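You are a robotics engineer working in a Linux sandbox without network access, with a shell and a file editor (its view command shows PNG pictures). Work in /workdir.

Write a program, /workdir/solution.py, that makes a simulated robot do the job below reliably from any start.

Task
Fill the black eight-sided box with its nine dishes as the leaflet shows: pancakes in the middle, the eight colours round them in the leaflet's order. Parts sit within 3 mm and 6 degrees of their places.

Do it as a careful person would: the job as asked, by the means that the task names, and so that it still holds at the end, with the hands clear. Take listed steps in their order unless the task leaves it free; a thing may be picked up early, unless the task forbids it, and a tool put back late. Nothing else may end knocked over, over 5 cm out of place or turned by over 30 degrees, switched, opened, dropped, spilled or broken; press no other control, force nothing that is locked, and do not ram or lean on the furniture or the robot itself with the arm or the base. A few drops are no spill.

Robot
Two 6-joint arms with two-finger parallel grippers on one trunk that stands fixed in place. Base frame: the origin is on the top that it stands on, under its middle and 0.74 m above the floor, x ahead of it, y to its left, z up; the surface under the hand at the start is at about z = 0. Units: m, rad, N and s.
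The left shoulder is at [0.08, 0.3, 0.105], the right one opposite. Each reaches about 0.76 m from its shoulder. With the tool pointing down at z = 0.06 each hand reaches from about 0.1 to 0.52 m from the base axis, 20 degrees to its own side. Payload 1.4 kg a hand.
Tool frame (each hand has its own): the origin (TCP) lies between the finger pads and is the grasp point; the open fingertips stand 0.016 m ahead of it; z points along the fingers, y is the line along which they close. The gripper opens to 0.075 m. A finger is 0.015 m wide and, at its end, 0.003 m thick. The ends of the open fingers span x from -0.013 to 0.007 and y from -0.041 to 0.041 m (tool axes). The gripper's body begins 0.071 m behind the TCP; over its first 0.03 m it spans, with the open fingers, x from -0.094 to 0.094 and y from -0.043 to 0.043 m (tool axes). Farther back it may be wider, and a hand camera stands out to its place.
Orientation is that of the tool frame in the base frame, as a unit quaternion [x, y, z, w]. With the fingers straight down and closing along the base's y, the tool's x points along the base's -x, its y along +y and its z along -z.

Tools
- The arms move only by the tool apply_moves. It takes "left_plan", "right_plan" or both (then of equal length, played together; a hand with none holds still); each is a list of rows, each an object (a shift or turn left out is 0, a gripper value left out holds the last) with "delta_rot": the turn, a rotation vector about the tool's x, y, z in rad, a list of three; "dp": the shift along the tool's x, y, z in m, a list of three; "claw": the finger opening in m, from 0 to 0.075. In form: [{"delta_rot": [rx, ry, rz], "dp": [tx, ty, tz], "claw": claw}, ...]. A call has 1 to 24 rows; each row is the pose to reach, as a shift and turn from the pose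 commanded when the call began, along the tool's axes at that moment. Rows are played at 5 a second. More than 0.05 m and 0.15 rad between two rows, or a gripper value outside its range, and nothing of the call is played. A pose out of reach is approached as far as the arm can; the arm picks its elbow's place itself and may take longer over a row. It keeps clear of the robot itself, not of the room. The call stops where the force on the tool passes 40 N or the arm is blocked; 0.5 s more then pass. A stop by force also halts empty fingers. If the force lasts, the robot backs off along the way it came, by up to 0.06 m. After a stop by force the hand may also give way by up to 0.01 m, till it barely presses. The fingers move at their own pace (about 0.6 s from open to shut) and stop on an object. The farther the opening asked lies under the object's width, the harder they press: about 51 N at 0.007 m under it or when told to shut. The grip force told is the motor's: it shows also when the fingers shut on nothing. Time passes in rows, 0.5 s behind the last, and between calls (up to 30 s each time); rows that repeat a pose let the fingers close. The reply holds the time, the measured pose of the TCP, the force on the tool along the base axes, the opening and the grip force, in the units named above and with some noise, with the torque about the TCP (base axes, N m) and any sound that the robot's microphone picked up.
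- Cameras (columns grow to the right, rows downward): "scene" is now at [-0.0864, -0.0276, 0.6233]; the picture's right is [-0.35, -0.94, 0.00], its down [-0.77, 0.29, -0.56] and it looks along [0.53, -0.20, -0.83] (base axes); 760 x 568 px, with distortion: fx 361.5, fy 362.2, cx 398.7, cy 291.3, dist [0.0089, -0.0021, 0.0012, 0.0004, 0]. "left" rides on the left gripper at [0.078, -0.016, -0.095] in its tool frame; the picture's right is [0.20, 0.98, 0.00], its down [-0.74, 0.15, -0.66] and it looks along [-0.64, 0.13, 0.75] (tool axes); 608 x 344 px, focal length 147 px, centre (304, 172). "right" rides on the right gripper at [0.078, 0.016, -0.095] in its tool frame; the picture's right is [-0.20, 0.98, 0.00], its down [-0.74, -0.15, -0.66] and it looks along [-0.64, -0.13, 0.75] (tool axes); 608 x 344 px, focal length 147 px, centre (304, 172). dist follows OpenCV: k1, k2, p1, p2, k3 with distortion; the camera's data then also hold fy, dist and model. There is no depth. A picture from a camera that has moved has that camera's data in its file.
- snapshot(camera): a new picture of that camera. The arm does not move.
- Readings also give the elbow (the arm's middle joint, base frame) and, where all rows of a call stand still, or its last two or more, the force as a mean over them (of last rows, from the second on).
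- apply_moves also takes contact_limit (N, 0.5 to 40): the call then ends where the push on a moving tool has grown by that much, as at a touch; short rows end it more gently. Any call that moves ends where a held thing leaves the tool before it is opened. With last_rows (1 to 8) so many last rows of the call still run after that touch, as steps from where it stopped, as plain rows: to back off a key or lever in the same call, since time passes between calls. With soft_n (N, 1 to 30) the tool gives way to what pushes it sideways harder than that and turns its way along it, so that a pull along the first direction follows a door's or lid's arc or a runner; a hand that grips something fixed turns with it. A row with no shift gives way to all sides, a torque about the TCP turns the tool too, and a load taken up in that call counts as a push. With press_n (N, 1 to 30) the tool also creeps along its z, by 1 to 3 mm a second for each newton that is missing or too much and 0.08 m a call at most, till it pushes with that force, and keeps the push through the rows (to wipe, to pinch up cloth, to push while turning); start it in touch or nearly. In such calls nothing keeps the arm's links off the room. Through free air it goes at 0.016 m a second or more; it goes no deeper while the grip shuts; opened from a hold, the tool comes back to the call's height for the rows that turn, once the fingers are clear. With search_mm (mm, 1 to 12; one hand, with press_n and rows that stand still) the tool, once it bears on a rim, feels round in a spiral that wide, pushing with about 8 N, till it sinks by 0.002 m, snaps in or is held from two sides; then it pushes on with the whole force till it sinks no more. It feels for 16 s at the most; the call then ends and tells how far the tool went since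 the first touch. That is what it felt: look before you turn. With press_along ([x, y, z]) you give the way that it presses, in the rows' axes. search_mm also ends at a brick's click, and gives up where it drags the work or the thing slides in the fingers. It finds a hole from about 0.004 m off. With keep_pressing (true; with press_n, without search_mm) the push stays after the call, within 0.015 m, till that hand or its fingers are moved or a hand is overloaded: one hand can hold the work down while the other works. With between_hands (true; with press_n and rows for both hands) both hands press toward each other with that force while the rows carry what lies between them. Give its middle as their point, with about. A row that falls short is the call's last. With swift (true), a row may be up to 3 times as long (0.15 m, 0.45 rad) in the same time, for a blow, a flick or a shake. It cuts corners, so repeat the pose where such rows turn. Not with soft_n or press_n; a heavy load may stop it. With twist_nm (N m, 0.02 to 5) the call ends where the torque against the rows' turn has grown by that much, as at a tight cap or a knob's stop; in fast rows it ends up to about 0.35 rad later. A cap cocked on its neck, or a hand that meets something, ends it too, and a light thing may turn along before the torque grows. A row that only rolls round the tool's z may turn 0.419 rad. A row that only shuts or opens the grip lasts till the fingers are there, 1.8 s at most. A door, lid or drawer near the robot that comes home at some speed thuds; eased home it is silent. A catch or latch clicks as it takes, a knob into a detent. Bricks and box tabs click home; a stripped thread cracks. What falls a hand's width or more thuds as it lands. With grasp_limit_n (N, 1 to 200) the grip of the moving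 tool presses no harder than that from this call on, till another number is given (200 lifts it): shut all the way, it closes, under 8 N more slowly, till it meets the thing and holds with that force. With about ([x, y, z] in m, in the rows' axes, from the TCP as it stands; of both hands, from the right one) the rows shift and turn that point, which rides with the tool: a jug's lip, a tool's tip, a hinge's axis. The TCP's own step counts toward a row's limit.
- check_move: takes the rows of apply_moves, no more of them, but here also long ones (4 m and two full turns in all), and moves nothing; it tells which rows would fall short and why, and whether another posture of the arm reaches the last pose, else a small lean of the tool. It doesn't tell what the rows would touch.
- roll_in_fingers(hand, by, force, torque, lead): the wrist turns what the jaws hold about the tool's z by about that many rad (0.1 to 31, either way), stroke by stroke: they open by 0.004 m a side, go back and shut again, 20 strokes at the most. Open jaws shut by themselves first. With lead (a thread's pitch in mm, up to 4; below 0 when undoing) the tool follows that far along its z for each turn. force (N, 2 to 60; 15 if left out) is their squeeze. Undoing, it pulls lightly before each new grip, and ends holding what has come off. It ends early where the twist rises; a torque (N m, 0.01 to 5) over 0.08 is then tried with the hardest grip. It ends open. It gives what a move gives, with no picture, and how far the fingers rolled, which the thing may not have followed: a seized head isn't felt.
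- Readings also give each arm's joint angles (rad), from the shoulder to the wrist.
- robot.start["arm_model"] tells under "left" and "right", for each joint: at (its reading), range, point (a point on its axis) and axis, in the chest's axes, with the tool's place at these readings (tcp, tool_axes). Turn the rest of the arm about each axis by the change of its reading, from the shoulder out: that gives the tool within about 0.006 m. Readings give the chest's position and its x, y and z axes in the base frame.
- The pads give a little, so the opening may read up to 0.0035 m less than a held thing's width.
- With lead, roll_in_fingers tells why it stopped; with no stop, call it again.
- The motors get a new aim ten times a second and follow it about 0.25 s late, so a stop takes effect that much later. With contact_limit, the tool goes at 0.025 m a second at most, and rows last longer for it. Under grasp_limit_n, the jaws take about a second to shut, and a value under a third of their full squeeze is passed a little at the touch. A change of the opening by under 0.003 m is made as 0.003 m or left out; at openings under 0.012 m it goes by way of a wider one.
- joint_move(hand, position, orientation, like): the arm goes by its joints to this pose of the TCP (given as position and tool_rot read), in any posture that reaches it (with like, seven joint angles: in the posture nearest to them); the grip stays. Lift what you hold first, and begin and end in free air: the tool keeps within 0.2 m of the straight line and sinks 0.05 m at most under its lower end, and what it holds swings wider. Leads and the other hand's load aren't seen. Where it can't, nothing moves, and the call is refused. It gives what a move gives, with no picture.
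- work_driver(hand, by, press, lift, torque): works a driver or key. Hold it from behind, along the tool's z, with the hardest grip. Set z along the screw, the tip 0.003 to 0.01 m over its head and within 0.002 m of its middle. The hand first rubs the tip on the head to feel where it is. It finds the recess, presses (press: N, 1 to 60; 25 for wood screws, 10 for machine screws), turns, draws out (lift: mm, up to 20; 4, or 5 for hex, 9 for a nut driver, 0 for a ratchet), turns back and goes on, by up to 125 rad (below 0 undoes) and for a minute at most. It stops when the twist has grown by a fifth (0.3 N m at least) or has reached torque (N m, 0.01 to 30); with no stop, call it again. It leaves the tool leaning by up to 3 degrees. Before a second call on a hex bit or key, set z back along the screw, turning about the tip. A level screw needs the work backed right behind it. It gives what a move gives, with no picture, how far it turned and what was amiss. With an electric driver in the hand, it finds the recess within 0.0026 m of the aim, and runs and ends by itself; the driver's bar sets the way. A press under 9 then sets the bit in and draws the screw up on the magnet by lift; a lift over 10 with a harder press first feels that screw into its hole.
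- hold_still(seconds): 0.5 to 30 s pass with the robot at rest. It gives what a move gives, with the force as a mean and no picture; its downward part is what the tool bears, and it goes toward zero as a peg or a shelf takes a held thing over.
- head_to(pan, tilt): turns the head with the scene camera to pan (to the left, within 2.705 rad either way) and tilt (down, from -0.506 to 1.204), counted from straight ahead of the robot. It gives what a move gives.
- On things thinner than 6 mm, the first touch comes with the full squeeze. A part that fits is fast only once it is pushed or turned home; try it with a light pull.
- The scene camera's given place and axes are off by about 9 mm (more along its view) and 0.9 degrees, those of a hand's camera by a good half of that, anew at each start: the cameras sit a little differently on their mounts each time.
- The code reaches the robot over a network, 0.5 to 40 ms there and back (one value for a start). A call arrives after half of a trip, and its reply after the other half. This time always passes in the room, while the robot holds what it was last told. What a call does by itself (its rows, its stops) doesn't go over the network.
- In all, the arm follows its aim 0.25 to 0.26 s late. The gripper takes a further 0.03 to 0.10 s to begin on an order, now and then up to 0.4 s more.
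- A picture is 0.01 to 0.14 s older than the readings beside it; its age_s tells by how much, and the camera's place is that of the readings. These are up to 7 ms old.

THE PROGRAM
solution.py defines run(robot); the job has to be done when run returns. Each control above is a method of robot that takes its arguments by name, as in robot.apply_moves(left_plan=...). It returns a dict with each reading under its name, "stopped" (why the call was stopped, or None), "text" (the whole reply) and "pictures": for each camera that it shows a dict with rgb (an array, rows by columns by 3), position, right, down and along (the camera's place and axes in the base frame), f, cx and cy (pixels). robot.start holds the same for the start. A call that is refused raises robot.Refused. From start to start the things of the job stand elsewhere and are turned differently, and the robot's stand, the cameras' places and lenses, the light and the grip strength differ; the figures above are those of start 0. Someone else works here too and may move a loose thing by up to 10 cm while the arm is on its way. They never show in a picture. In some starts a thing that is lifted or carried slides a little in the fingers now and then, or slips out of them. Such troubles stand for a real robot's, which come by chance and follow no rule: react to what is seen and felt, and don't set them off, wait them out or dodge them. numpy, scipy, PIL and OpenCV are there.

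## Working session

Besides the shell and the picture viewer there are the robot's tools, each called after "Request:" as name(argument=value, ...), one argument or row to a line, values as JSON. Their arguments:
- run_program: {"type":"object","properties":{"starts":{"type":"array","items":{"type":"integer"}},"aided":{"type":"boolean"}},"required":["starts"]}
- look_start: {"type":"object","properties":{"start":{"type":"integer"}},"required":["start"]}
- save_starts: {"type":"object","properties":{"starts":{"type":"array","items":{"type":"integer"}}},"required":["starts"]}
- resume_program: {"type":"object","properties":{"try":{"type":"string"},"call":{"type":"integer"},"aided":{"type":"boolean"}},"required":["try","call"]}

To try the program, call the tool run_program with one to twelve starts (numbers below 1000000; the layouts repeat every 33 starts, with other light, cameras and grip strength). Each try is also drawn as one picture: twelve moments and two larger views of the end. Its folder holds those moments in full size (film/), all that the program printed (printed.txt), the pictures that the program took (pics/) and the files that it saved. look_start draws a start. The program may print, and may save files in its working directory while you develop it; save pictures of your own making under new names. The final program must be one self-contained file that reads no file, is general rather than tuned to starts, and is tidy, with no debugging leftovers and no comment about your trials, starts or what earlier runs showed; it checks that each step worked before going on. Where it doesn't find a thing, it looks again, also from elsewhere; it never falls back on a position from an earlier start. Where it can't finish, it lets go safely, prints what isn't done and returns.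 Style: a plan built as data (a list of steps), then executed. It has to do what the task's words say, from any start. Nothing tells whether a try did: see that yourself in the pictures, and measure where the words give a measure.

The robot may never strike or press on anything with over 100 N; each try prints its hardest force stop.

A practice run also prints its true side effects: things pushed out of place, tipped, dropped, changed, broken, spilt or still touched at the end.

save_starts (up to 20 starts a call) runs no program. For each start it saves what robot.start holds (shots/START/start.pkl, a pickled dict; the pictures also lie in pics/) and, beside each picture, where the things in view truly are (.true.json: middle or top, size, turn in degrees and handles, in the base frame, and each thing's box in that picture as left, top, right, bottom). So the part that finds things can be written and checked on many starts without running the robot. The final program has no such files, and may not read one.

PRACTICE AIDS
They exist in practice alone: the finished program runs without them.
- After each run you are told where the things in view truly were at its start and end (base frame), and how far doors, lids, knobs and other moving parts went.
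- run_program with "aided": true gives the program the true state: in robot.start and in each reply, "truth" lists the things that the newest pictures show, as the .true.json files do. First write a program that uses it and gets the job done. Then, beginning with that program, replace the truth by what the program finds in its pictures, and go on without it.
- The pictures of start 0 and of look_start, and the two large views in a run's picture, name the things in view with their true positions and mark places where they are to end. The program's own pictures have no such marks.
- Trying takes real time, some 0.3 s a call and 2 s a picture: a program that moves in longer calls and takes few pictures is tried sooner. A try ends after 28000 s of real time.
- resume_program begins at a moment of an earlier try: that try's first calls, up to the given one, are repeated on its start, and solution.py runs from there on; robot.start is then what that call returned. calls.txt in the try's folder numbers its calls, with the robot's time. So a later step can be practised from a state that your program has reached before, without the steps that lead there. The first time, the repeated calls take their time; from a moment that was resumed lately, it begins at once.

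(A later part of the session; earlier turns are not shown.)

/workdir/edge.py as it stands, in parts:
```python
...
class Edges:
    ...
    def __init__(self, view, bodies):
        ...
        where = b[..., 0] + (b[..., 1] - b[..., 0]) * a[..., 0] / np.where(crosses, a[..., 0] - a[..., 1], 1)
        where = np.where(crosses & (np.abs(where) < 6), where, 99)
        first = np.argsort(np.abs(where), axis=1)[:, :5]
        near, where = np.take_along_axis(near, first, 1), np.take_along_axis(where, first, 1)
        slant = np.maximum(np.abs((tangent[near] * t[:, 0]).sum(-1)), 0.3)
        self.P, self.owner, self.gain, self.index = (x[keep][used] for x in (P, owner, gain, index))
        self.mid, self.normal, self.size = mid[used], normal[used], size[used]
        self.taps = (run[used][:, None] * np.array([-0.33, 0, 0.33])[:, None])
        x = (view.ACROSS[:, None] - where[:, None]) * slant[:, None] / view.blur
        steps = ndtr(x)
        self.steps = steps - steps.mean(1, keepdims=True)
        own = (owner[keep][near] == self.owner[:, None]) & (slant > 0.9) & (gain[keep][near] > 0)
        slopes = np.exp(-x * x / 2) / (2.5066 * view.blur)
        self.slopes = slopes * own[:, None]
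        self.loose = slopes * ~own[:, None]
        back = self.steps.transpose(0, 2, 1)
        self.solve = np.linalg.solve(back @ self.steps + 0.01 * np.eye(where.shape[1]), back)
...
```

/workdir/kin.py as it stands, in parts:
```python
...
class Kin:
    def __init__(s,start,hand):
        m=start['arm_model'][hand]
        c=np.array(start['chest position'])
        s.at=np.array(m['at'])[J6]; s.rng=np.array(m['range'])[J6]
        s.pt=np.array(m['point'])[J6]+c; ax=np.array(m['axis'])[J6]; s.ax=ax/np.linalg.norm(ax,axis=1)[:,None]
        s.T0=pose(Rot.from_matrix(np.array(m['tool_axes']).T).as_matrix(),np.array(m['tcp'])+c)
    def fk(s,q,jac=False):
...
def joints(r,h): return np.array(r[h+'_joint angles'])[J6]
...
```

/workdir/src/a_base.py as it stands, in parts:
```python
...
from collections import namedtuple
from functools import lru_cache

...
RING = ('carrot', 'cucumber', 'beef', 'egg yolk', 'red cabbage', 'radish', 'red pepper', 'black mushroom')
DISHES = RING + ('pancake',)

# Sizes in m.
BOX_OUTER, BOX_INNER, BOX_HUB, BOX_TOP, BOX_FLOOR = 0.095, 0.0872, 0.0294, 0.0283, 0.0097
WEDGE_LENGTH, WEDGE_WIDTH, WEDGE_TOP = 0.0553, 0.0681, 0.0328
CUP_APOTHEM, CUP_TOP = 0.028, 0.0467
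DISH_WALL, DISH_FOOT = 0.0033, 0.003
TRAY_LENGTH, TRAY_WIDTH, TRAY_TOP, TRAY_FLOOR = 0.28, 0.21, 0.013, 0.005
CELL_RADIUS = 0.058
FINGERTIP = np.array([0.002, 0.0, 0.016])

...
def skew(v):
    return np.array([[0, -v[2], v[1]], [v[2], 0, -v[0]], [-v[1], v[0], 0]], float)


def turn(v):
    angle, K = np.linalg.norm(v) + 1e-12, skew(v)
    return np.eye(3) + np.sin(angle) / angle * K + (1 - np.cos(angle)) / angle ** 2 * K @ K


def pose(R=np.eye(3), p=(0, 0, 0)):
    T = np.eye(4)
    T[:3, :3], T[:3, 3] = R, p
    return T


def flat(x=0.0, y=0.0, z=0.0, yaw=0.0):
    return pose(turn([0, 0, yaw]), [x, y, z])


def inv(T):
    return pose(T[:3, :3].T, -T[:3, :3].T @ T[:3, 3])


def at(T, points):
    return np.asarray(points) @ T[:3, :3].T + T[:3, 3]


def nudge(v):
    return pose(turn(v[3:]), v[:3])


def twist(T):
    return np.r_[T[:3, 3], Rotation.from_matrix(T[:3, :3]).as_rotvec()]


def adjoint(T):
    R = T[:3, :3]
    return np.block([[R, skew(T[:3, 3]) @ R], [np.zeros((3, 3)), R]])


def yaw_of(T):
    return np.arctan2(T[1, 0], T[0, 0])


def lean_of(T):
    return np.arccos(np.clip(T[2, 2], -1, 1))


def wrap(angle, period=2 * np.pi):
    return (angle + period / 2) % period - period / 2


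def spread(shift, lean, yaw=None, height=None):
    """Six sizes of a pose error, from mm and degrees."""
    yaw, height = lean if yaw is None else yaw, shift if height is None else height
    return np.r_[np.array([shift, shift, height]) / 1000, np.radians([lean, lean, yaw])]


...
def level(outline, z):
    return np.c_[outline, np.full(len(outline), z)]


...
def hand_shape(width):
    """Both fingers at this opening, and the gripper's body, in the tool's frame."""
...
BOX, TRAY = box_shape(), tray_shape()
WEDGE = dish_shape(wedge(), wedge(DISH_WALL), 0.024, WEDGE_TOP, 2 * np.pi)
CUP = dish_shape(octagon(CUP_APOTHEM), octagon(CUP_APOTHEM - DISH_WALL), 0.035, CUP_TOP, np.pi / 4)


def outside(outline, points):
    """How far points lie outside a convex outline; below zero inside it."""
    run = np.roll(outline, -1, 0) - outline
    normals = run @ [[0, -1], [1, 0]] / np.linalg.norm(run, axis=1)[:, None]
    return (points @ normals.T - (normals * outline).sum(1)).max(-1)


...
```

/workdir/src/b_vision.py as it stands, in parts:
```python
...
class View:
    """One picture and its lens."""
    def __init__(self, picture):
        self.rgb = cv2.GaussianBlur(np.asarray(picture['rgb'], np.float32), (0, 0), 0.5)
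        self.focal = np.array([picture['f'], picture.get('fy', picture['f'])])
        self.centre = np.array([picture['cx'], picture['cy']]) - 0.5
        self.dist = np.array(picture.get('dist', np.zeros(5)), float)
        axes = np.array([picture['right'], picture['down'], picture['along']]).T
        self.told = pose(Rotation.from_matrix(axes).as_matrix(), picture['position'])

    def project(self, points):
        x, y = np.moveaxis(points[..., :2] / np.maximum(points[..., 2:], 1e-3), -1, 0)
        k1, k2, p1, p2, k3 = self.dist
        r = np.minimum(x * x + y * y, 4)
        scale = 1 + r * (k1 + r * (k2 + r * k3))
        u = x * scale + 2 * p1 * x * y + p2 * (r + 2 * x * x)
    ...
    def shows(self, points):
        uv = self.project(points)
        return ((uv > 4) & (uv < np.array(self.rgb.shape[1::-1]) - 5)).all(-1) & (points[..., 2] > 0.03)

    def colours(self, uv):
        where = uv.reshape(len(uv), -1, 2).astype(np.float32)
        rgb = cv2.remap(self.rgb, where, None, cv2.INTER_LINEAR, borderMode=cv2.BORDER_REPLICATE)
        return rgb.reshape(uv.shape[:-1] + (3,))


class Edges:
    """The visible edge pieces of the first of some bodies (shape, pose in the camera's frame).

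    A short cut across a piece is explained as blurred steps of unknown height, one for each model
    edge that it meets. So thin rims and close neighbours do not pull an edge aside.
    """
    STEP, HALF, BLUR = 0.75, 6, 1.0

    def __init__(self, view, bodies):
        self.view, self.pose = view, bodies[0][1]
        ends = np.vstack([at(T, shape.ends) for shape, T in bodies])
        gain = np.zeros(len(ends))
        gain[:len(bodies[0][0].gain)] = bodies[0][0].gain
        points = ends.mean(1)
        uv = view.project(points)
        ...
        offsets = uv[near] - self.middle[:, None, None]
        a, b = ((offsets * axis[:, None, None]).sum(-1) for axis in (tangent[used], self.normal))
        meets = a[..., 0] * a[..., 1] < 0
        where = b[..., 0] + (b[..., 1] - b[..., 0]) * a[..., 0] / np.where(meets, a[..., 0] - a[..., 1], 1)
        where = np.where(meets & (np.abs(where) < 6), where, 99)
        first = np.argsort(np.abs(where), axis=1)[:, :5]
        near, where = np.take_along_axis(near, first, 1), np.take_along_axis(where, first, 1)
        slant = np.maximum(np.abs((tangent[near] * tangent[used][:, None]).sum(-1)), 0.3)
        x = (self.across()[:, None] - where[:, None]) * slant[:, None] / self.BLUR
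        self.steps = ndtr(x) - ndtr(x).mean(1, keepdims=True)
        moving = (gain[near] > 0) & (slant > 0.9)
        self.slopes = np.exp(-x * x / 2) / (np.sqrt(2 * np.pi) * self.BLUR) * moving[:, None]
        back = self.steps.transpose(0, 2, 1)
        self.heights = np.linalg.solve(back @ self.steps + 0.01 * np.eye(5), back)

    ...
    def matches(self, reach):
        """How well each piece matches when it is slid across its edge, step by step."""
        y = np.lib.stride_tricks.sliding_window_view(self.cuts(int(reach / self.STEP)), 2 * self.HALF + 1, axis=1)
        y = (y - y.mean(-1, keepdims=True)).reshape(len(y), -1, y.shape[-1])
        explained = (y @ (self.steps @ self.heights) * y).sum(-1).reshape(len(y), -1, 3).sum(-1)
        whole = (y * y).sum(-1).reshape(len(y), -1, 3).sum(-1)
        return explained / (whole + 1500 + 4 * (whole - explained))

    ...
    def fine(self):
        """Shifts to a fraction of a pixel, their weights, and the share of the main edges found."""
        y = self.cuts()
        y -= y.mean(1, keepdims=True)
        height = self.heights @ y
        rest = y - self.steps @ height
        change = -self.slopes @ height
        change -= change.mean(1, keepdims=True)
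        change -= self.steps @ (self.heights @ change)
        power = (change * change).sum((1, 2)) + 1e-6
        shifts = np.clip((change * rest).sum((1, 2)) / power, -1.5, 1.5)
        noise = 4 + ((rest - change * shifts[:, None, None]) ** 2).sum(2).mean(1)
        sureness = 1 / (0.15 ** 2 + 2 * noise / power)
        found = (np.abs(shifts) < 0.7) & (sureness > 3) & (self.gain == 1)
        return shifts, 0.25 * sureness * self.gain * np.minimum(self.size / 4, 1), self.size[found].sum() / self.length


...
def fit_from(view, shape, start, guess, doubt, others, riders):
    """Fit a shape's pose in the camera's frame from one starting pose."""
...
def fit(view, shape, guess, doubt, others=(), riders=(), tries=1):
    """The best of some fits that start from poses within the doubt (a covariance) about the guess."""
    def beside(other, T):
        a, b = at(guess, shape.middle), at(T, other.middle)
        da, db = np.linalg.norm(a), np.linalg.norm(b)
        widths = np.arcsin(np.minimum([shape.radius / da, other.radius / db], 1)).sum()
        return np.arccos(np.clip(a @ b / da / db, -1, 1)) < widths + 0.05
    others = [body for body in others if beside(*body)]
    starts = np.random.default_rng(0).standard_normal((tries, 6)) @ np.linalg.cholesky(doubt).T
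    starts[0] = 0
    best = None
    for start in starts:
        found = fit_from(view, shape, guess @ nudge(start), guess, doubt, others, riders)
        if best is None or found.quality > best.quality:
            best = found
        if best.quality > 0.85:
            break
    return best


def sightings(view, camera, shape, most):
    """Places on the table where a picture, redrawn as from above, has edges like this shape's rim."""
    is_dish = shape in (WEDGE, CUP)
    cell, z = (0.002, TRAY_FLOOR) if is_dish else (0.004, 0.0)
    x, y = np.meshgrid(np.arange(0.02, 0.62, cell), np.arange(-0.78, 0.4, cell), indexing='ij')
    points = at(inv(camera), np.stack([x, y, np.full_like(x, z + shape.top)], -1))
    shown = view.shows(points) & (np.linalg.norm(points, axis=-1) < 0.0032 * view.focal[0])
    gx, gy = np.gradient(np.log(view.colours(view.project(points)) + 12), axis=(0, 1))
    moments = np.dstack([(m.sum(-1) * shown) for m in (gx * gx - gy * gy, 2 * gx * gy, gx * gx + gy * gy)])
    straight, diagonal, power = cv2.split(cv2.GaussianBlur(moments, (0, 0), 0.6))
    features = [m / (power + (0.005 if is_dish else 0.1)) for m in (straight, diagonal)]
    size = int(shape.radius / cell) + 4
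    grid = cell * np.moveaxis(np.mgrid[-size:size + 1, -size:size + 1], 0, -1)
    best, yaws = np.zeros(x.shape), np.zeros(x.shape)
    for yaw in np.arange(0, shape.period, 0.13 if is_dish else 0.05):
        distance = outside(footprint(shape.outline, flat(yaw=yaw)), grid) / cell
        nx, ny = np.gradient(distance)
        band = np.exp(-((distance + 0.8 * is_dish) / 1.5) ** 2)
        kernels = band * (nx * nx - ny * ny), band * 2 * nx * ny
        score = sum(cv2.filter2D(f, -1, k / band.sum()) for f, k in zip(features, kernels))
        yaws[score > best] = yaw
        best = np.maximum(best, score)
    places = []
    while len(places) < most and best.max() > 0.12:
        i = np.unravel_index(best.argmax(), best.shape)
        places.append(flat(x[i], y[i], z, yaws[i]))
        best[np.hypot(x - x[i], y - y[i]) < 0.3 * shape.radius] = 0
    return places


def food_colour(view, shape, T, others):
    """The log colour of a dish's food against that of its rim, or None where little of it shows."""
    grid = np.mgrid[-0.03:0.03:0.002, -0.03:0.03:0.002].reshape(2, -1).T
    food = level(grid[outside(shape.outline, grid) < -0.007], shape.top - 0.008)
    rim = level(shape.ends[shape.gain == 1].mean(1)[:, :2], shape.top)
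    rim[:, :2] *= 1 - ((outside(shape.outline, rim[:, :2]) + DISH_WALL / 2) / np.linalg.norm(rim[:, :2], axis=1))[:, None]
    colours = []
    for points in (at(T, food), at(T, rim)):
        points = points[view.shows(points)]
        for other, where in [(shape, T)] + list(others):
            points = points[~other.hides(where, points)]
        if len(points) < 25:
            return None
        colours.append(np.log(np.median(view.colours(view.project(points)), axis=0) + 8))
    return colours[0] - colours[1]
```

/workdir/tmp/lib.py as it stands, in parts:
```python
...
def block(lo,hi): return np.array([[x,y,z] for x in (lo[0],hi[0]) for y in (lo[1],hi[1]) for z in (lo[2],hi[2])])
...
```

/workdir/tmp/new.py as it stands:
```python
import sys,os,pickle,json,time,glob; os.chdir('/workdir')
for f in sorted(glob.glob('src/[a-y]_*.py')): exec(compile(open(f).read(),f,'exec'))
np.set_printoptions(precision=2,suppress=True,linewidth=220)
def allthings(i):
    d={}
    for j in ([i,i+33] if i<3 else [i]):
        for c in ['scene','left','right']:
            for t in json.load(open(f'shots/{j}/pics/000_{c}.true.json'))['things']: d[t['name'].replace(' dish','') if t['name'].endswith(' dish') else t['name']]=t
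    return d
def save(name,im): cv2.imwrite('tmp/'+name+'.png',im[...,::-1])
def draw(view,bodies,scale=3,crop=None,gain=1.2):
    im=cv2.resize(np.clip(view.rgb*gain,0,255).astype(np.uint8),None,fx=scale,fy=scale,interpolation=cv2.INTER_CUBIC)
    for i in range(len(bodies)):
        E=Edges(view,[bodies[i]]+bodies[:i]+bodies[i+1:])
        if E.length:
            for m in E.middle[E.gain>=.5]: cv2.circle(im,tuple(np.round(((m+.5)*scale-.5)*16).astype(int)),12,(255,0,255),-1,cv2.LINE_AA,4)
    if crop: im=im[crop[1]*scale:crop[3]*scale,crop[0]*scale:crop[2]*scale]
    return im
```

```bash
cd /workdir; python3 - <<'EOF'
s=open('src/b_vision.py').read()
s=s.replace('''        self.told = pose(Rotation.from_matrix(axes).as_matrix(), picture['position'])
''','''        self.told = pose(Rotation.from_matrix(axes).as_matrix(), picture['position'])
        grey = self.rgb.mean(-1)
        sharp, soft = (np.hypot(*np.gradient(g)) for g in (grey, cv2.GaussianBlur(grey, (0, 0), 1.5)))
        crest = sharp >= np.minimum(cv2.dilate(sharp, np.ones((1, 3))), cv2.dilate(sharp, np.ones((3, 1))))
        crest &= soft > np.percentile(soft, 96)
        self.blur = 1.42 / np.sqrt(np.clip(np.median(sharp[crest] / soft[crest]), 1.65, 2.35) ** 2 - 1)
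''')
s=s.replace("STEP, HALF, BLUR = 0.75, 6, 1.0","STEP, HALF = 0.75, 6").replace("self.BLUR","view.blur")
s=s.replace('''    gx, gy = np.gradient(np.log(view.colours(view.project(points)) + 12), axis=(0, 1))
    moments = np.dstack([(m.sum(-1) * shown) for m in (gx * gx - gy * gy, 2 * gx * gy, gx * gx + gy * gy)])
    straight, diagonal, power = cv2.split(cv2.GaussianBlur(moments, (0, 0), 0.6))
    features = [m / (power + (0.005 if is_dish else 0.1)) for m in (straight, diagonal)]
''','''    light = np.log(view.colours(view.project(points)) + 12)
    if is_dish:
        gx, gy = np.gradient(light, axis=(0, 1))
        moments = np.dstack([m.sum(-1) * shown for m in (gx * gx - gy * gy, 2 * gx * gy, gx * gx + gy * gy)])
        straight, diagonal, power = cv2.split(cv2.GaussianBlur(moments, (0, 0), 0.6))
        features = [straight / (power + 0.005), diagonal / (power + 0.005)]
    else:
        green = light[..., 1]
        features = [shown * g for g in np.gradient(5 * np.clip(green - np.percentile(green[shown], 65), -0.9, -0.3))]
''')
s=s.replace("kernels = band * (nx * nx - ny * ny), band * 2 * nx * ny","kernels = (band * (nx * nx - ny * ny), band * 2 * nx * ny) if is_dish else (band * nx, band * ny)")
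s=s.replace("np.full_like(x, z + shape.top)","np.full_like(x, z + shape.top * (1 if is_dish else 0.5))")
s=s.replace("return shifts, 0.25 * sureness * self.gain * np.minimum(self.size / 4, 1), self.size[found].sum() / self.length",
"return shifts, 0.25 * sureness * self.gain * np.minimum(self.size / 4, 1), self.size[found].sum() / self.length")
open('src/b_vision.py','w').write(s)
EOF
cat > tmp/t17.py <<'EOF'
exec(open('/workdir/tmp/new.py').read())
R=[]
def flips(shape,T):
    if shape is not WEDGE: return [T]
    c=flat(0.0045)
    return [T@c@flat(yaw=a)@inv(c) for a in (0,np.radians(112.5),-np.radians(112.5))]
for i in list(range(0,36,3))+[1,7,20,32]:
    s=pickle.load(open(f'shots/{i}/start.pkl','rb'));v=View(s['pictures']['scene']);d=allthings(i);t0=time.time()
    for si,(shape,names,most,D) in enumerate([(BOX,['eight-sided lacquer box'],3,spread(7,1,4,6)),(TRAY,['tray of five dishes','tray of four dishes'],4,spread(7,1,3,6)),(WEDGE,RING,12,spread(4,1,5,6)),(CUP,['pancake'],3,spread(4,1,5,6))]):
        for rank,T0 in enumerate(sightings(v,v.told,shape,most)):
          for fi,T in enumerate(flips(shape,T0)):
            G=inv(v.told)@T;C=np.diag(D**2)
            for k,st in enumerate(np.random.default_rng(0).standard_normal((3,6))*D*[[0],[.5],[.5]]):
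                f=fit_from(v,shape,G@nudge(st),G,C,[],[])
                if not f.length: continue
                W=v.told@f.pose
                hit=[n for n in names if n in d and np.hypot(*(W[:2,3]-d[n]['centre'][:2]))<0.035 and abs(wrap(yaw_of(W)-np.radians(d[n]['yaw']+90*(shape is not TRAY)),shape.period))<0.15]
                r=twist(inv(G)@f.pose)+f.rest;chi=r@np.linalg.solve(C+np.linalg.inv(f.information),r)
                E=Edges(v,[(shape,f.pose)])
                if not E.length: continue
                m=E.matches(0.1)[:,0];w=E.gain*E.size
                R.append((i,si,rank,fi,k,hit[0] if hit else '',f.quality,chi,m@w/w.sum()))
    print(i,time.time()-t0)
pickle.dump(R,open('tmp/R.pkl','wb'))
for si in range(4):
    print('shape',si)
    for i in sorted({r[0] for r in R}):
        Q=[r for r in R if r[0]==i and r[1]==si];line='%2d '%i
        for n in sorted({r[5] for r in Q}):
            q=sorted([r for r in Q if r[5]==n],key=lambda r:-r[8])
            line+=' '.join('%s %2d/%2d/%2d'%(n[:3] or 'X',r[8]*100,r[6]*100,min(99,r[7])) for r in q[:1 if n else 2])+' | '
        print(line)
EOF
export OMP_NUM_THREADS=1; python3 tmp/t17.py | tail -70
```

```text
20 8.66288161277771
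32 8.997563123703003
shape 0
 0 X 41/51/ 8 X 40/48/ 9 | eig 65/84/ 2 | 
 1 X 48/45/ 9 X 47/42/ 8 | eig 75/97/ 7 | 
 3 X 42/56/23 X 41/55/22 | eig 70/97/ 1 | 
 6 X 36/39/ 6 X 36/39/ 6 | eig 68/92/ 5 | 
 7 X 37/41/11 X 37/41/ 4 | eig 71/94/ 8 | 
 9 X 31/36/ 1 X 31/38/ 2 | eig 67/91/ 2 | 
12 X 48/54/ 3 X 48/54/ 3 | eig 71/93/ 8 | 
15 X 39/47/10 X 39/44/10 | eig 70/96/ 3 | 
18 X 31/38/33 X 31/40/27 | eig 72/97/ 2 | 
20 X 41/43/11 X 41/45/11 | eig 73/96/10 | 
21 X 36/45/ 4 X 36/45/ 4 | eig 67/86/ 2 | 
24 X 41/43/ 3 X 40/49/ 4 | eig 73/100/ 3 | 
27 X 35/38/37 X 32/44/ 4 | eig 68/91/15 | 
30 X 30/35/16 X 29/31/21 | eig 71/94/ 9 | 
32 X 47/57/ 9 X 46/59/10 | eig 72/98/11 | 
33 X 41/45/19 X 41/57/19 | eig 66/85/11 | 
shape 1
 0 X 78/85/ 4 X 78/85/ 4 | 
 1 X 83/77/14 X 82/68/14 | 
 3 X 76/92/ 4 X 76/92/ 4 | 
 6 X 75/92/ 3 X 75/92/ 3 | 
 7 X 79/66/ 9 X 79/62/ 9 | 
 9 X 78/83/ 1 X 78/83/ 1 | 
12 X 80/93/ 4 X 80/93/ 4 | 
15 X 81/95/ 0 X 81/95/ 0 | 
18 X 79/91/ 2 X 73/84/ 5 | 
20 X 83/96/ 1 X 83/96/ 1 | 
21 X 78/85/ 4 X 78/86/ 4 | 
24 X 84/96/ 4 X 84/96/ 4 | 
27 X 78/93/ 9 X 69/71/29 | 
30 X 77/90/ 4 X 77/89/ 4 | 
32 X 83/96/ 6 X 83/96/ 6 | 
33 X 78/88/ 8 X 78/88/ 8 | 
shape 2
 0 X 74/75/ 3 X 74/75/ 3 | bla 85/100/ 5 | car 80/100/ 2 | cuc 73/100/ 7 | egg 80/100/ 2 | rad 85/93/ 1 | red 65/80/ 1 | red 68/81/ 2 | 
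 1 X 78/65/ 5 X 78/64/ 5 | bee 59/46/ 4 | bla 82/97/16 | car 71/79/ 1 | cuc 72/88/ 8 | egg 84/98/24 | rad 86/86/ 2 | red 66/77/ 2 | 
 3 X 73/74/ 0 X 73/74/ 0 | bla 85/100/ 4 | car 75/99/ 4 | cuc 80/100/ 8 | egg 84/100/ 5 | rad 86/97/ 5 | red 79/100/ 1 | red 68/98/ 4 | 
 6 X 75/79/ 0 X 75/77/ 0 | bee 79/97/ 2 | bla 83/100/ 5 | car 73/88/ 1 | cuc 76/100/ 1 | egg 83/97/ 0 | rad 85/89/ 1 | red 76/100/ 2 | red 69/88/ 0 | 
 7 X 77/80/ 1 X 77/80/ 1 | bee 83/100/ 7 | bla 85/100/13 | car 64/83/ 8 | cuc 74/100/13 | egg 84/100/11 | rad 86/97/ 9 | 
 9 X 73/66/ 0 X 73/67/ 0 | bla 85/100/ 0 | car 65/84/ 2 | cuc 77/100/12 | egg 82/100/ 0 | rad 83/76/ 7 | red 73/93/ 0 | 
12 X 77/83/ 0 X 77/83/ 0 | bee 67/74/ 1 | bla 80/100/ 6 | car 66/96/ 1 | cuc 67/100/ 1 | egg 84/100/ 7 | rad 88/96/ 1 | 
15 X 73/67/ 2 X 72/67/ 2 | bla 83/98/ 7 | car 72/91/ 1 | cuc 71/100/ 1 | egg 82/98/ 0 | rad 85/88/ 2 | red 76/99/ 0 | 
18 X 74/78/ 0 X 74/78/ 0 | bla 77/100/12 | car 69/98/ 1 | cuc 69/100/ 6 | egg 62/65/ 9 | rad 84/96/ 3 | red 54/38/16 | 
20 X 77/79/ 0 X 77/79/ 0 | bla 85/98/ 2 | cuc 73/98/ 1 | egg 85/100/ 1 | rad 87/89/ 2 | red 71/93/ 6 | 
21 X 73/78/ 1 X 73/78/ 1 | bla 78/91/ 6 | car 68/95/ 2 | cuc 75/100/ 6 | egg 84/100/ 4 | rad 84/90/ 3 | red 71/99/ 2 | red 73/96/ 2 | 
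24 X 75/76/ 0 X 74/78/ 1 | bla 84/100/ 5 | car 75/100/ 6 | cuc 73/100/ 9 | egg 85/100/ 5 | rad 87/95/ 2 | red 64/82/ 2 | 
27 X 75/75/ 0 X 75/75/ 0 | bla 86/98/ 4 | car 71/86/ 1 | cuc 75/100/ 3 | egg 82/98/ 7 | rad 85/88/ 5 | red 76/95/ 4 | 
30 X 73/79/ 0 X 73/79/ 0 | bla 82/98/ 0 | car 77/99/ 2 | cuc 73/94/ 1 | egg 84/100/ 0 | rad 84/83/ 2 | 
32 X 77/67/ 6 X 77/66/ 6 | bla 83/98/ 5 | car 69/92/ 7 | cuc 73/100/ 6 | egg 84/100/ 7 | rad 85/89/ 3 | 
33 X 75/75/ 3 X 75/75/ 3 | bla 88/100/11 | car 84/97/ 3 | cuc 81/98/ 3 | egg 84/100/10 | rad 86/91/ 5 | red 73/80/ 1 | red 67/78/ 1 | 
shape 3
 0 X 61/81/ 2 X 61/79/ 1 | pan 70/90/ 5 | 
 1 X 53/37/ 2 X 52/33/ 1 | pan 61/59/10 | 
 3 X 59/72/ 1 X 59/73/ 1 | pan 74/92/ 6 | 
 6 X 60/72/ 0 X 60/72/ 0 | pan 64/84/ 1 | 
 7 X 57/31/ 1 X 56/34/ 1 | pan 69/85/ 8 | 
 9 X 57/59/11 X 48/47/ 7 | pan 68/86/ 1 | 
12 X 61/46/ 0 X 61/48/ 0 | pan 67/86/ 1 | 
15 X 54/40/ 4 X 54/41/ 4 | pan 70/89/ 1 | 
18 X 54/51/ 8 X 54/52/ 8 | pan 76/90/ 6 | 
20 X 55/49/ 0 X 54/42/ 0 | pan 68/91/ 1 | 
21 X 57/43/ 1 X 57/43/ 1 | pan 63/91/ 4 | 
24 X 62/58/ 6 X 62/53/ 7 | pan 72/86/ 7 | 
27 X 55/52/ 1 X 54/52/ 1 | pan 73/90/ 4 | 
30 X 27/35/ 1 X 27/36/ 1 | pan 71/90/ 0 | 
32 X 60/56/ 6 X 60/57/ 5 | pan 70/93/ 9 | 
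33 X 55/67/ 1 X 55/64/ 1 | pan 75/94/ 4 | 
```

```bash
cd /workdir; df -h . | tail -1; du -sh runs; python3 - <<'EOF'
s=open('src/b_vision.py').read()
s=s.replace('''        """Shifts to a fraction of a pixel, their weights, and the share of the main edges found."""''','''        """Shifts to a fraction of a pixel, their weights, and how well the edges match, from 0 to 1."""''')
s=s.replace('''        return shifts, 0.25 * sureness * self.gain * np.minimum(self.size / 4, 1), self.size[found].sum() / self.length
''','''        whole, left = (y * y).sum((1, 2)), (rest * rest).sum((1, 2))
        match = np.average((whole - left) / (whole + 1500 + 4 * left), weights=self.gain * self.size)
        quality = 0.6 * self.size[found].sum() / max(self.length, 1) + 0.4 * match
        return shifts, 0.25 * sureness * self.gain * np.minimum(self.size / 4, 1), quality
''')
s=s.replace("starts = np.random.default_rng(0).standard_normal((tries, 6)) @","starts = 0.6 * np.random.default_rng(0).standard_normal((tries, 6)) @")
s=s.replace("if best.quality > 0.85:","if best.quality > 0.82:")
open('src/b_vision.py','w').write(s)
s=open('src/a_base.py').read()
s=s.replace('''DISHES = RING + ('pancake',)
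''','''DISHES = RING + ('pancake',)
HANDS = ('left', 'right')

# Each food's log colour (red, green, blue) against that of its dish's rim.
FOOD_COLOURS = {
    'carrot': (0.08, -0.45, -1.02), 'cucumber': (-0.43, -0.23, -0.73), 'beef': (-0.46, -0.85, -1.05),
    'egg yolk': (0.21, 0.01, -1.30), 'red cabbage': (-0.63, -1.08, -0.46), 'radish': (0.27, 0.22, 0.25),
    'red pepper': (-0.12, -1.20, -1.23), 'black mushroom': (-1.15, -1.22, -1.18), 'pancake': (0.04, -0.07, -0.19),
}
''')
s=s.replace('''    return np.block([[R, skew(T[:3, 3]) @ R], [np.zeros((3, 3)), R]])
''','''    A = np.zeros((6, 6))
    A[:3, :3], A[:3, 3:], A[3:, 3:] = R, skew(T[:3, 3]) @ R, R
    return A
''')
s=s.replace('''def yaw_of(T):''','''def raised(T, by):
    return flat(z=by) @ T


def yaw_of(T):''')
s=s.replace('''0.035, CUP_TOP, np.pi / 4)
''','''0.035, CUP_TOP, np.pi / 4)
SHAPES = {'box': BOX, 'left tray': TRAY, 'right tray': TRAY, 'pancake': CUP, **dict.fromkeys(RING, WEDGE)}
''')
a=s.index('def outside');
s=s[:a]+'''def normals_of(outline):
    run = np.roll(outline, -1, 0) - outline
    return run @ [[0, -1], [1, 0]] / (np.linalg.norm(run, axis=1)[:, None] + 1e-12)


def outside(outline, points):
    """How far points lie outside a convex outline; below zero inside it."""
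    normals = normals_of(outline)
    return (points @ normals.T - (normals * outline).sum(1)).max(-1)


def footprint(outline, T, z=0.0):
    return at(T, level(outline, z))[:, :2]


def gap(a, b, shifts=np.zeros(2)):
    """The room between two convex outlines, for each shift of the first; below zero where they overlap."""
    normals = np.vstack([normals_of(a), normals_of(b)])
    first, second, moved = a @ normals.T, b @ normals.T, shifts @ normals.T
    return np.maximum(second.min(0) - first.max(0) - moved, first.min(0) - second.max(0) + moved).max(-1)


'''
open('src/a_base.py','w').write(s)
EOF
cat > src/c_world.py <<'EOF'
# ---------------------------------------------------------------- what is where

class Chain:
    """An arm's joints as the robot reckons them."""
    JOINTS = [0, 1, 3, 4, 5, 6]

    def __init__(self, start, hand):
        model = start['arm_model'][hand]
        chest = pose(np.transpose(start['chest axes']), start['chest position'])
        self.zero, self.limits, points, axes = (np.array(model[k])[self.JOINTS] for k in ('at', 'range', 'point', 'axis'))
        self.points, self.axes = at(chest, points), axes @ chest[:3, :3].T / np.linalg.norm(axes, axis=1)[:, None]
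        self.screws = np.c_[np.cross(self.points, self.axes), self.axes]
        self.tool = chest @ pose(Rotation.from_matrix(np.transpose(model['tool_axes'])).as_matrix(), model['tcp'])

    def forward(self, q):
        """The tool's pose, and its shift and turn per joint angle in its own axes."""
        T, screws = np.eye(4), []
        for point, axis, screw, angle in zip(self.points, self.axes, self.screws, q - self.zero):
            screws.append(adjoint(T) @ screw)
            R = turn(axis * angle)
            T = T @ pose(R, point - R @ point)
        T = T @ self.tool
        return T, adjoint(inv(T)) @ np.transpose(screws)

    def inverse(self, T, q):
        """The joint angles near q that give this pose, or None."""
        for _ in range(12):
            reached, J = self.forward(q)
            error = twist(inv(reached) @ T)
            if np.abs(error).max() < 1e-5:
                return q
            step = np.linalg.solve(J.T @ J + 1e-7 * np.eye(6), J.T @ error)
            q = q + step * min(1, 0.6 / np.abs(step).max())
        return None

    def polar(self, T):
        """A place's bearing and distance from the arm's upright axis."""
        x, y = T[:2, 3] - self.points[0, :2]
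        return np.arctan2(y, x), np.hypot(x, y)


class Estimate(namedtuple('Estimate', 'pose rates')):
    """A pose, and its shift and turn in its own axes per unknown of the filter."""

    def then(self, other):
        return Estimate(self.pose @ other.pose, adjoint(inv(other.pose)) @ self.rates + other.rates)

    def inverse(self):
        return Estimate(inv(self.pose), -adjoint(self.pose) @ self.rates)


class World:
    """A Kalman filter over the things' poses and the errors of the arms and the cameras.

    A thing's pose is kept in the frame of what carries it: the table, the box or a hand.
    """
    ARM_ERRORS = {'base': spread(10, 0.9), 'wrist': spread(2, 0.6), 'play': spread(0.8, 0.25),
                  'mount': spread(3.5, 0.35, height=5.5), 'offsets': np.array([10, 30, 30, 60, 40, 50]) / 1000}
    FLOOR = spread(0.15, 0.12)
    DISTURBED = (np.zeros(6), spread(3, 0, 4, 0), spread(6, 8))
    FOUND, SURE = 0.62, 0.72

    def __init__(self, start):
        names = ['scene'] + list(SHAPES) + [(hand, part) for hand in HANDS for part in self.ARM_ERRORS]
        self.rows = {name: slice(6 * i, 6 * i + 6) for i, name in enumerate(names)}
        self.cov = np.zeros((6 * len(names), 6 * len(names)))
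        self.value, self.carrier, self.lost = {}, {}, set(SHAPES)
        self.chain = {hand: Chain(start, hand) for hand in HANDS}
        self.joints = {hand: self.chain[hand].zero for hand in HANDS}
        self.width = {hand: start[hand + '_width'] for hand in HANDS}
        self.mount = {hand: inv(self.chain[hand].tool) @ View(start['pictures'][hand]).told for hand in HANDS}
        self.reset('scene', View(start['pictures']['scene']).told, spread(7, 0.8, height=12))
        for hand, (part, sizes) in itertools.product(HANDS, self.ARM_ERRORS.items()):
            self.reset((hand, part), {'mount': self.mount[hand], 'offsets': np.zeros(6)}.get(part, np.eye(4)), sizes)

    def reset(self, name, value, sizes):
        self.value[name] = value
        self.cov[self.rows[name]] = self.cov[:, self.rows[name]] = 0
        self.loosen(name, sizes)

    def loosen(self, name, sizes):
        self.cov[self.rows[name], self.rows[name]] += np.diag(sizes ** 2)

    def put(self, name, carrier, T, sizes):
        self.carrier[name] = carrier
        self.lost.discard(name)
        self.reset(name, T, sizes)

    def moved(self, hand, q):
        """Take new joint readings. The arm's play is drawn anew as far as it has gone."""
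        way = np.abs(q - self.joints[hand]).max()
        self.joints[hand] = q
        if way > 0.002:
            keep, play = 0.93 * np.exp(-way / 0.4), (hand, 'play')
            self.value[play] = nudge(keep * twist(self.value[play]))
            self.cov[self.rows[play]] *= keep
            self.cov[:, self.rows[play]] *= keep
            self.loosen(play, np.sqrt(1 - keep ** 2) * self.ARM_ERRORS['play'])
            self.loosen((hand, 'offsets'), np.full(6, 0.001 * np.sqrt(way)))

    def unknown(self, name):
        T, J = self.value[name], np.eye(6)
        if name[1] == 'offsets':
            T, J = self.chain[name[0]].forward(self.joints[name[0]] + T)
        rates = np.zeros((6, len(self.cov)))
        rates[:, self.rows[name]] = J
        return Estimate(T, rates)

    def estimate(self, name):
        """Where a thing or a hand's tool is, in the table's frame."""
        if name == 'table':
            return Estimate(np.eye(4), np.zeros((6, len(self.cov))))
        if name in HANDS:
            return reduce(Estimate.then, (self.unknown((name, part)) for part in ('base', 'offsets', 'wrist', 'play')))
        return self.estimate(self.carrier[name]).then(self.unknown(name))

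    def camera(self, name):
        return self.unknown(name) if name == 'scene' else self.estimate(name).then(self.unknown((name, 'mount')))

    def seen_from(self, camera, name):
        return self.camera(camera).inverse().then(self.estimate(name))

    def where(self, name):
        return self.estimate(name).pose

    def known(self, names=SHAPES):
        return [name for name in names if name not in self.lost and self.carrier[name] not in self.lost]

    def outline(self, name):
        return footprint(SHAPES[name].outline, self.where(name), SHAPES[name].top)

    def measure(self, camera, name, found):
        """Take in a fit. A thing that is not where it was is taken as disturbed."""
        noise = np.linalg.inv(found.information) + np.diag(self.FLOOR ** 2)
        guess, J = self.seen_from(camera, name)
        miss, doubt = twist(inv(guess) @ found.pose) + found.rest, J @ self.cov @ J.T + noise
        if name in SHAPES:
            fitting = (s for s in self.DISTURBED if miss @ np.linalg.solve(doubt + np.diag(s ** 2), miss) < 30)
            self.loosen(name, next(fitting, spread(15, 20)))
        before, step = dict(self.value), np.zeros(len(self.cov))
        for _ in range(3):
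            guess, J = self.seen_from(camera, name)
            gain = np.linalg.solve(J @ self.cov @ J.T + noise, J @ self.cov).T
            step = gain @ (twist(inv(guess) @ found.pose) + found.rest + J @ step)
            for key, value in before.items():
                change = step[self.rows[key]]
                self.value[key] = value + change if value.ndim == 1 else value @ nudge(change)
        keep = np.eye(len(self.cov)) - gain @ J
        self.cov = keep @ self.cov @ keep.T + gain @ noise @ gain.T

    def bodies(self, camera):
        """The shapes before a camera, each with its pose in the camera's frame."""
        back = inv(self.camera(camera).pose)
        bodies = {name: (SHAPES[name], back @ self.where(name)) for name in self.known()}
        if camera in HANDS:
            bodies[camera] = hand_shape(round(self.width[camera], 4)), back @ self.where(camera)
        return bodies

    def track(self, view, camera, name, slack=np.zeros(6), tries=1):
        """Fit a thing, or the camera's own fingers, near where it should be. Tells if it is there."""
        others = self.bodies(camera)
        shape, guess = others.pop(name)
        riders = [n for n in others if self.carrier.get(n) == name]
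        riders = [(others.pop(n)[0], self.value[n]) for n in riders]
        J = self.seen_from(camera, name).rates
        doubt = 2 * J @ self.cov @ J.T + np.diag(spread(0.7, 0.7) ** 2 + slack ** 2)
        found = fit(view, shape, guess, doubt, list(others.values()), riders, tries)
        vague = np.trace(doubt[:3, :3]) > 0.008 ** 2 and name in DISHES
        if found.quality < (self.SURE if vague else self.FOUND):
            return False
        if vague and food_in(view, shape, found.pose, others.values()) not in (name, None):
            return False
        self.measure(camera, name, found)
        return True

    def observe(self, view, camera, wanted=(), most=4):
        """Follow the wanted things and the largest others in a picture. Tells which were seen."""
        if camera in HANDS:
            self.moved(camera, self.chain[camera].inverse(view.told @ inv(self.mount[camera]), self.joints[camera]))
        bodies, sizes = self.bodies(camera), {}
        for name in self.known():
            points = at(bodies[name][1], SHAPES[name].ends.mean(1))
            sizes[name] = view.shows(points).mean() ** 2 * SHAPES[name].radius / np.linalg.norm(points, axis=1).mean()
        names = sorted((n for n in sizes if sizes[n] * view.focal[0] > 15), key=lambda n: (SHAPES[n] is TRAY, -sizes[n]))
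        names = [n for i, n in enumerate(names) if i < most or n in wanted]
        seen = {name for name in names if self.track(view, camera, name, tries=3 if name in wanted else 1)}
        for name in names:
            if name in wanted and name not in seen:
                slacks = (spread(4, 1, 5, 1), spread(5, 8)) if name in DISHES else (spread(6, 0.5, 4, 1),)
                if any(self.track(view, camera, name, slack, 6) for slack in slacks):
                    seen.add(name)
        return seen

    def ground(self, name, T):
        """What a thing at this pose stands on, and at which height."""
        if name in DISHES and 'box' not in self.lost and outside(self.outline('box'), T[:2, 3]) < 0:
            return 'box', BOX_FLOOR
        trays = self.known(['left tray', 'right tray'])
        on_tray = len(trays) < 2 or any(outside(self.outline(tray), T[:2, 3]) < 0 for tray in trays)
        return 'table', TRAY_FLOOR if name in DISHES and on_tray else 0.0

    def stand(self, name, T, shift, yaw):
        """Take a thing as standing level at about this pose, within so many mm and degrees."""
        carrier, height = self.ground(name, T)
        T = inv(self.where(carrier)) @ T
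        self.put(name, carrier, flat(T[0, 3], T[1, 3], height, yaw_of(T)), spread(shift, 0.25, yaw, 0.4))

    def search(self, view, camera):
        """Look for the lost things all over a picture."""
        for shapes in ([BOX], [TRAY], [CUP, WEDGE]):
            C = self.camera(camera).pose
            others = self.bodies(camera)
            fits = [(shape, fit(view, shape, inv(C) @ T @ twin, np.diag(shape.doubt ** 2), list(others.values()), tries=3))
                    for shape in shapes if any(SHAPES[name] is shape for name in self.lost)
                    for T in sightings(view, C, shape, shape.sightings) if not self.taken(shape, T)
                    for twin in shape.twins]
            for shape, found in sorted(fits, key=lambda pair: -pair[1].quality):
                T = self.camera(camera).pose @ found.pose
                if found.quality < self.SURE or self.taken(shape, T):
                    continue
                if shape is BOX:
                    name = 'box'
                elif shape is TRAY:
                    name = 'left tray' if T[1, 3] > -0.19 else 'right tray'
                else:
                    name = food_in(view, shape, found.pose, self.bodies(camera).values())
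                if name in self.lost and SHAPES[name] is shape:
                    if shape is BOX:
                        before = yaw_of(self.value[name]) if name in self.value else 0.0
                        back = flat(yaw=before + wrap(yaw_of(T) - before, BOX.period) - yaw_of(T))
                        A = adjoint(back)
                        T, found = T @ back, found._replace(pose=found.pose @ back, rest=A.T @ found.rest,
                                                            information=A.T @ found.information @ A)
                    self.stand(name, T, 30, 20)
                    self.measure(camera, name, found)

    def taken(self, shape, T):
        """Whether a known thing of its kind already stands where this shape would be."""
        kind = self.known(DISHES if shape in (WEDGE, CUP) else ['box', 'left tray', 'right tray'])
        own = footprint(shape.outline, T, shape.top)
        return any(gap(own, self.outline(name)) < -0.3 * shape.radius for name in kind if self.carrier[name] not in HANDS)


EOF
python3 - <<'EOF'
s=open('/workdir/src/a_base.py').read()
s=s.replace("from functools import lru_cache","from functools import lru_cache, reduce")
open('/workdir/src/a_base.py','w').write(s)
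s=open('/workdir/src/b_vision.py').read()
s=s.replace("def sightings(view, camera, shape, most):","def sightings(view, camera, shape):")
s=s.replace("while len(places) < most and best.max() > 0.12:","while len(places) < (16 if shape is WEDGE else 3) and best.max() > 0.12:")
s=s.rstrip()+'''


def food_in(view, shape, T, others):
    """The name of the dish at this pose in the camera's frame: None if hidden, '' if it is like none."""
    colour = food_colour(view, shape, T, others)
    if colour is None:
        return None
    misses = {name: np.linalg.norm(colour - known) for name, known in FOOD_COLOURS.items()}
    name = min(misses, key=misses.get)
    return name if misses[name] < 0.6 else ''


'''
s=s.replace('''def food_colour(''','''def lookalikes(shape, T):
    """The poses at which a shape has nearly the same outline: a wedge is almost a triangle."""
    angles = np.radians([0, 112.5, -112.5] if shape is WEDGE else [0])
    return [T @ flat(0.0045, yaw=angle) @ flat(-0.0045) for angle in angles]


def food_colour(''')
open('/workdir/src/b_vision.py','w').write(s)
s=open('/workdir/src/c_world.py').read()
a=s.index("            fits = [(shape, fit(view, shape, inv(C) @ T @ twin");b=s.index("            for shape, found in sorted(fits")
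s=s[:a]+'''            doubt = np.diag((spread(4, 1, 5, 6) if WEDGE in shapes else spread(7, 1, 4, 6)) ** 2)
            fits = [(shape, fit(view, shape, inv(C) @ guess, doubt, list(others.values()), tries=3))
                    for shape in shapes if any(SHAPES[name] is shape for name in self.lost)
                    for T in sightings(view, C, shape) if not self.taken(shape, T)
                    for guess in lookalikes(shape, T)]
'''+s[b:]
open('/workdir/src/c_world.py','w').write(s)
EOF
cat > tmp/t18.py <<'EOF'
exec(open('/workdir/tmp/new.py').read())
TN={'box':'eight-sided lacquer box','left tray':'tray of five dishes','right tray':'tray of four dishes'}
for i in range(int(sys.argv[1]),36,2):
    s=pickle.load(open(f'shots/{i}/start.pkl','rb'));d=allthings(i);t0=time.time()
    w=World(s);w.search(View(s['pictures']['scene']),'scene');line='%2d %.1fs lost %s '%(i,time.time()-t0,[n for n in SHAPES if n in w.lost])
    for n in w.known():
        t=d.get(TN.get(n,n))
        if t:
            T=w.where(n);e=np.hypot(*(T[:2,3]-t['centre'][:2]));a=np.degrees(wrap(yaw_of(T)-np.radians(t['yaw']+90*(SHAPES[n] is not TRAY)),SHAPES[n].period if SHAPES[n] is not TRAY else np.pi/2))
            if e>0.015 or abs(a)>4 or lean_of(T)>0.02: line+=' BAD %s %.0f %.0f %.1f'%(n,e*1e3,a,np.degrees(lean_of(T)))
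    print(line)
EOF
export OMP_NUM_THREADS=1; (python3 tmp/t18.py 0 > tmp/o0 2>&1 & python3 tmp/t18.py 1 > tmp/o1 2>&1; wait); sort -n tmp/o0 tmp/o1
```

```text
/dev/vda        252G  1.8G   80G   3% /
227M	runs
 0 8.0s lost ['right tray', 'beef'] 
 1 7.8s lost ['right tray', 'beef', 'red pepper'] 
 2 8.6s lost ['right tray', 'beef', 'red pepper'] 
 3 11.0s lost ['right tray', 'beef']  BAD cucumber 15 0 2.5
 4 7.8s lost ['right tray', 'carrot', 'red cabbage', 'red pepper'] 
 5 8.6s lost ['right tray', 'carrot', 'red cabbage', 'red pepper']  BAD cucumber 4 -0 2.2
 6 7.6s lost ['right tray']  BAD box 16 -1 0.3 BAD left tray 16 -1 0.4 BAD pancake 16 -1 0.0 BAD carrot 21 -1 0.1 BAD beef 21 -1 0.1 BAD red cabbage 19 -1 0.1 BAD red pepper 22 -1 0.1
 7 7.7s lost ['right tray', 'red cabbage', 'red pepper'] 
 8 7.6s lost ['right tray', 'beef', 'red pepper'] 
 9 9.3s lost ['right tray', 'beef', 'red pepper']  BAD box 20 -0 0.3 BAD left tray 22 -1 0.4 BAD pancake 21 0 0.1 BAD carrot 22 -1 0.1 BAD cucumber 19 -1 0.1 BAD egg yolk 19 -0 0.1 BAD red cabbage 21 -0 0.0 BAD radish 19 -1 0.0 BAD black mushroom 19 -0 0.0
10 7.4s lost ['right tray', 'beef', 'red pepper']  BAD red cabbage 5 112 0.0
11 8.8s lost ['right tray', 'beef', 'red cabbage', 'red pepper'] 
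12 7.4s lost ['right tray', 'red cabbage', 'red pepper']  BAD box 16 -0 0.1 BAD carrot 18 -1 0.0 BAD beef 18 -0 0.0 BAD radish 16 -0 0.1
13 7.3s lost ['right tray', 'beef', 'red pepper'] 
14 7.1s lost ['right tray', 'carrot', 'red pepper']  BAD beef 6 112 0.1 BAD red cabbage 15 0 0.0
15 10.8s lost ['right tray', 'beef', 'red pepper'] 
16 10.4s lost ['right tray', 'red cabbage', 'red pepper'] 
17 10.1s lost ['right tray', 'red cabbage', 'red pepper']  BAD left tray 17 0 0.5 BAD pancake 16 0 0.1 BAD carrot 10 113 0.0 BAD cucumber 15 0 0.0 BAD egg yolk 16 -0 0.1 BAD radish 15 0 0.0 BAD black mushroom 16 -0 0.0
18 10.9s lost ['right tray', 'beef', 'red cabbage', 'red pepper'] 
19 16.2s lost ['right tray', 'beef', 'red cabbage']  BAD red pepper 18 2 0.1
20 13.7s lost ['right tray', 'beef', 'red pepper'] 
21 15.1s lost ['right tray', 'beef'] 
22 15.6s lost ['right tray', 'beef', 'red cabbage', 'red pepper'] 
23 12.9s lost ['right tray', 'beef', 'red pepper'] 
24 14.2s lost ['right tray', 'beef', 'red cabbage'] 
25 14.5s lost ['right tray', 'beef']  BAD left tray 20 2 0.4 BAD pancake 22 2 0.1 BAD carrot 16 1 0.0 BAD egg yolk 20 2 0.0 BAD radish 17 2 0.1 BAD red pepper 16 1 0.1 BAD black mushroom 17 2 0.1
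26 15.3s lost ['right tray', 'red cabbage', 'red pepper']  BAD box 16 -0 0.1 BAD left tray 16 -0 0.0 BAD pancake 16 -0 0.0 BAD carrot 17 -0 0.0 BAD cucumber 16 -0 0.0 BAD beef 22 -115 0.1 BAD egg yolk 16 -0 0.0 BAD radish 15 0 0.1 BAD black mushroom 15 -0 0.2
27 13.8s lost ['right tray', 'beef', 'red pepper'] 
28 12.8s lost ['right tray', 'red pepper']  BAD beef 145 -115 0.1
29 16.6s lost ['right tray', 'red cabbage', 'red pepper'] 
30 15.2s lost ['right tray', 'beef', 'red cabbage', 'red pepper'] 
31 13.8s lost ['right tray', 'beef']  BAD carrot 17 -1 0.0 BAD red cabbage 17 -1 0.0 BAD red pepper 20 -1 0.0
32 15.8s lost ['right tray', 'beef', 'red cabbage', 'red pepper'] 
33 15.1s lost ['right tray', 'beef'] 
34 14.9s lost ['right tray', 'pancake', 'red pepper']  BAD beef 13 115 0.2
35 15.1s lost ['right tray', 'beef', 'red pepper'] 
```

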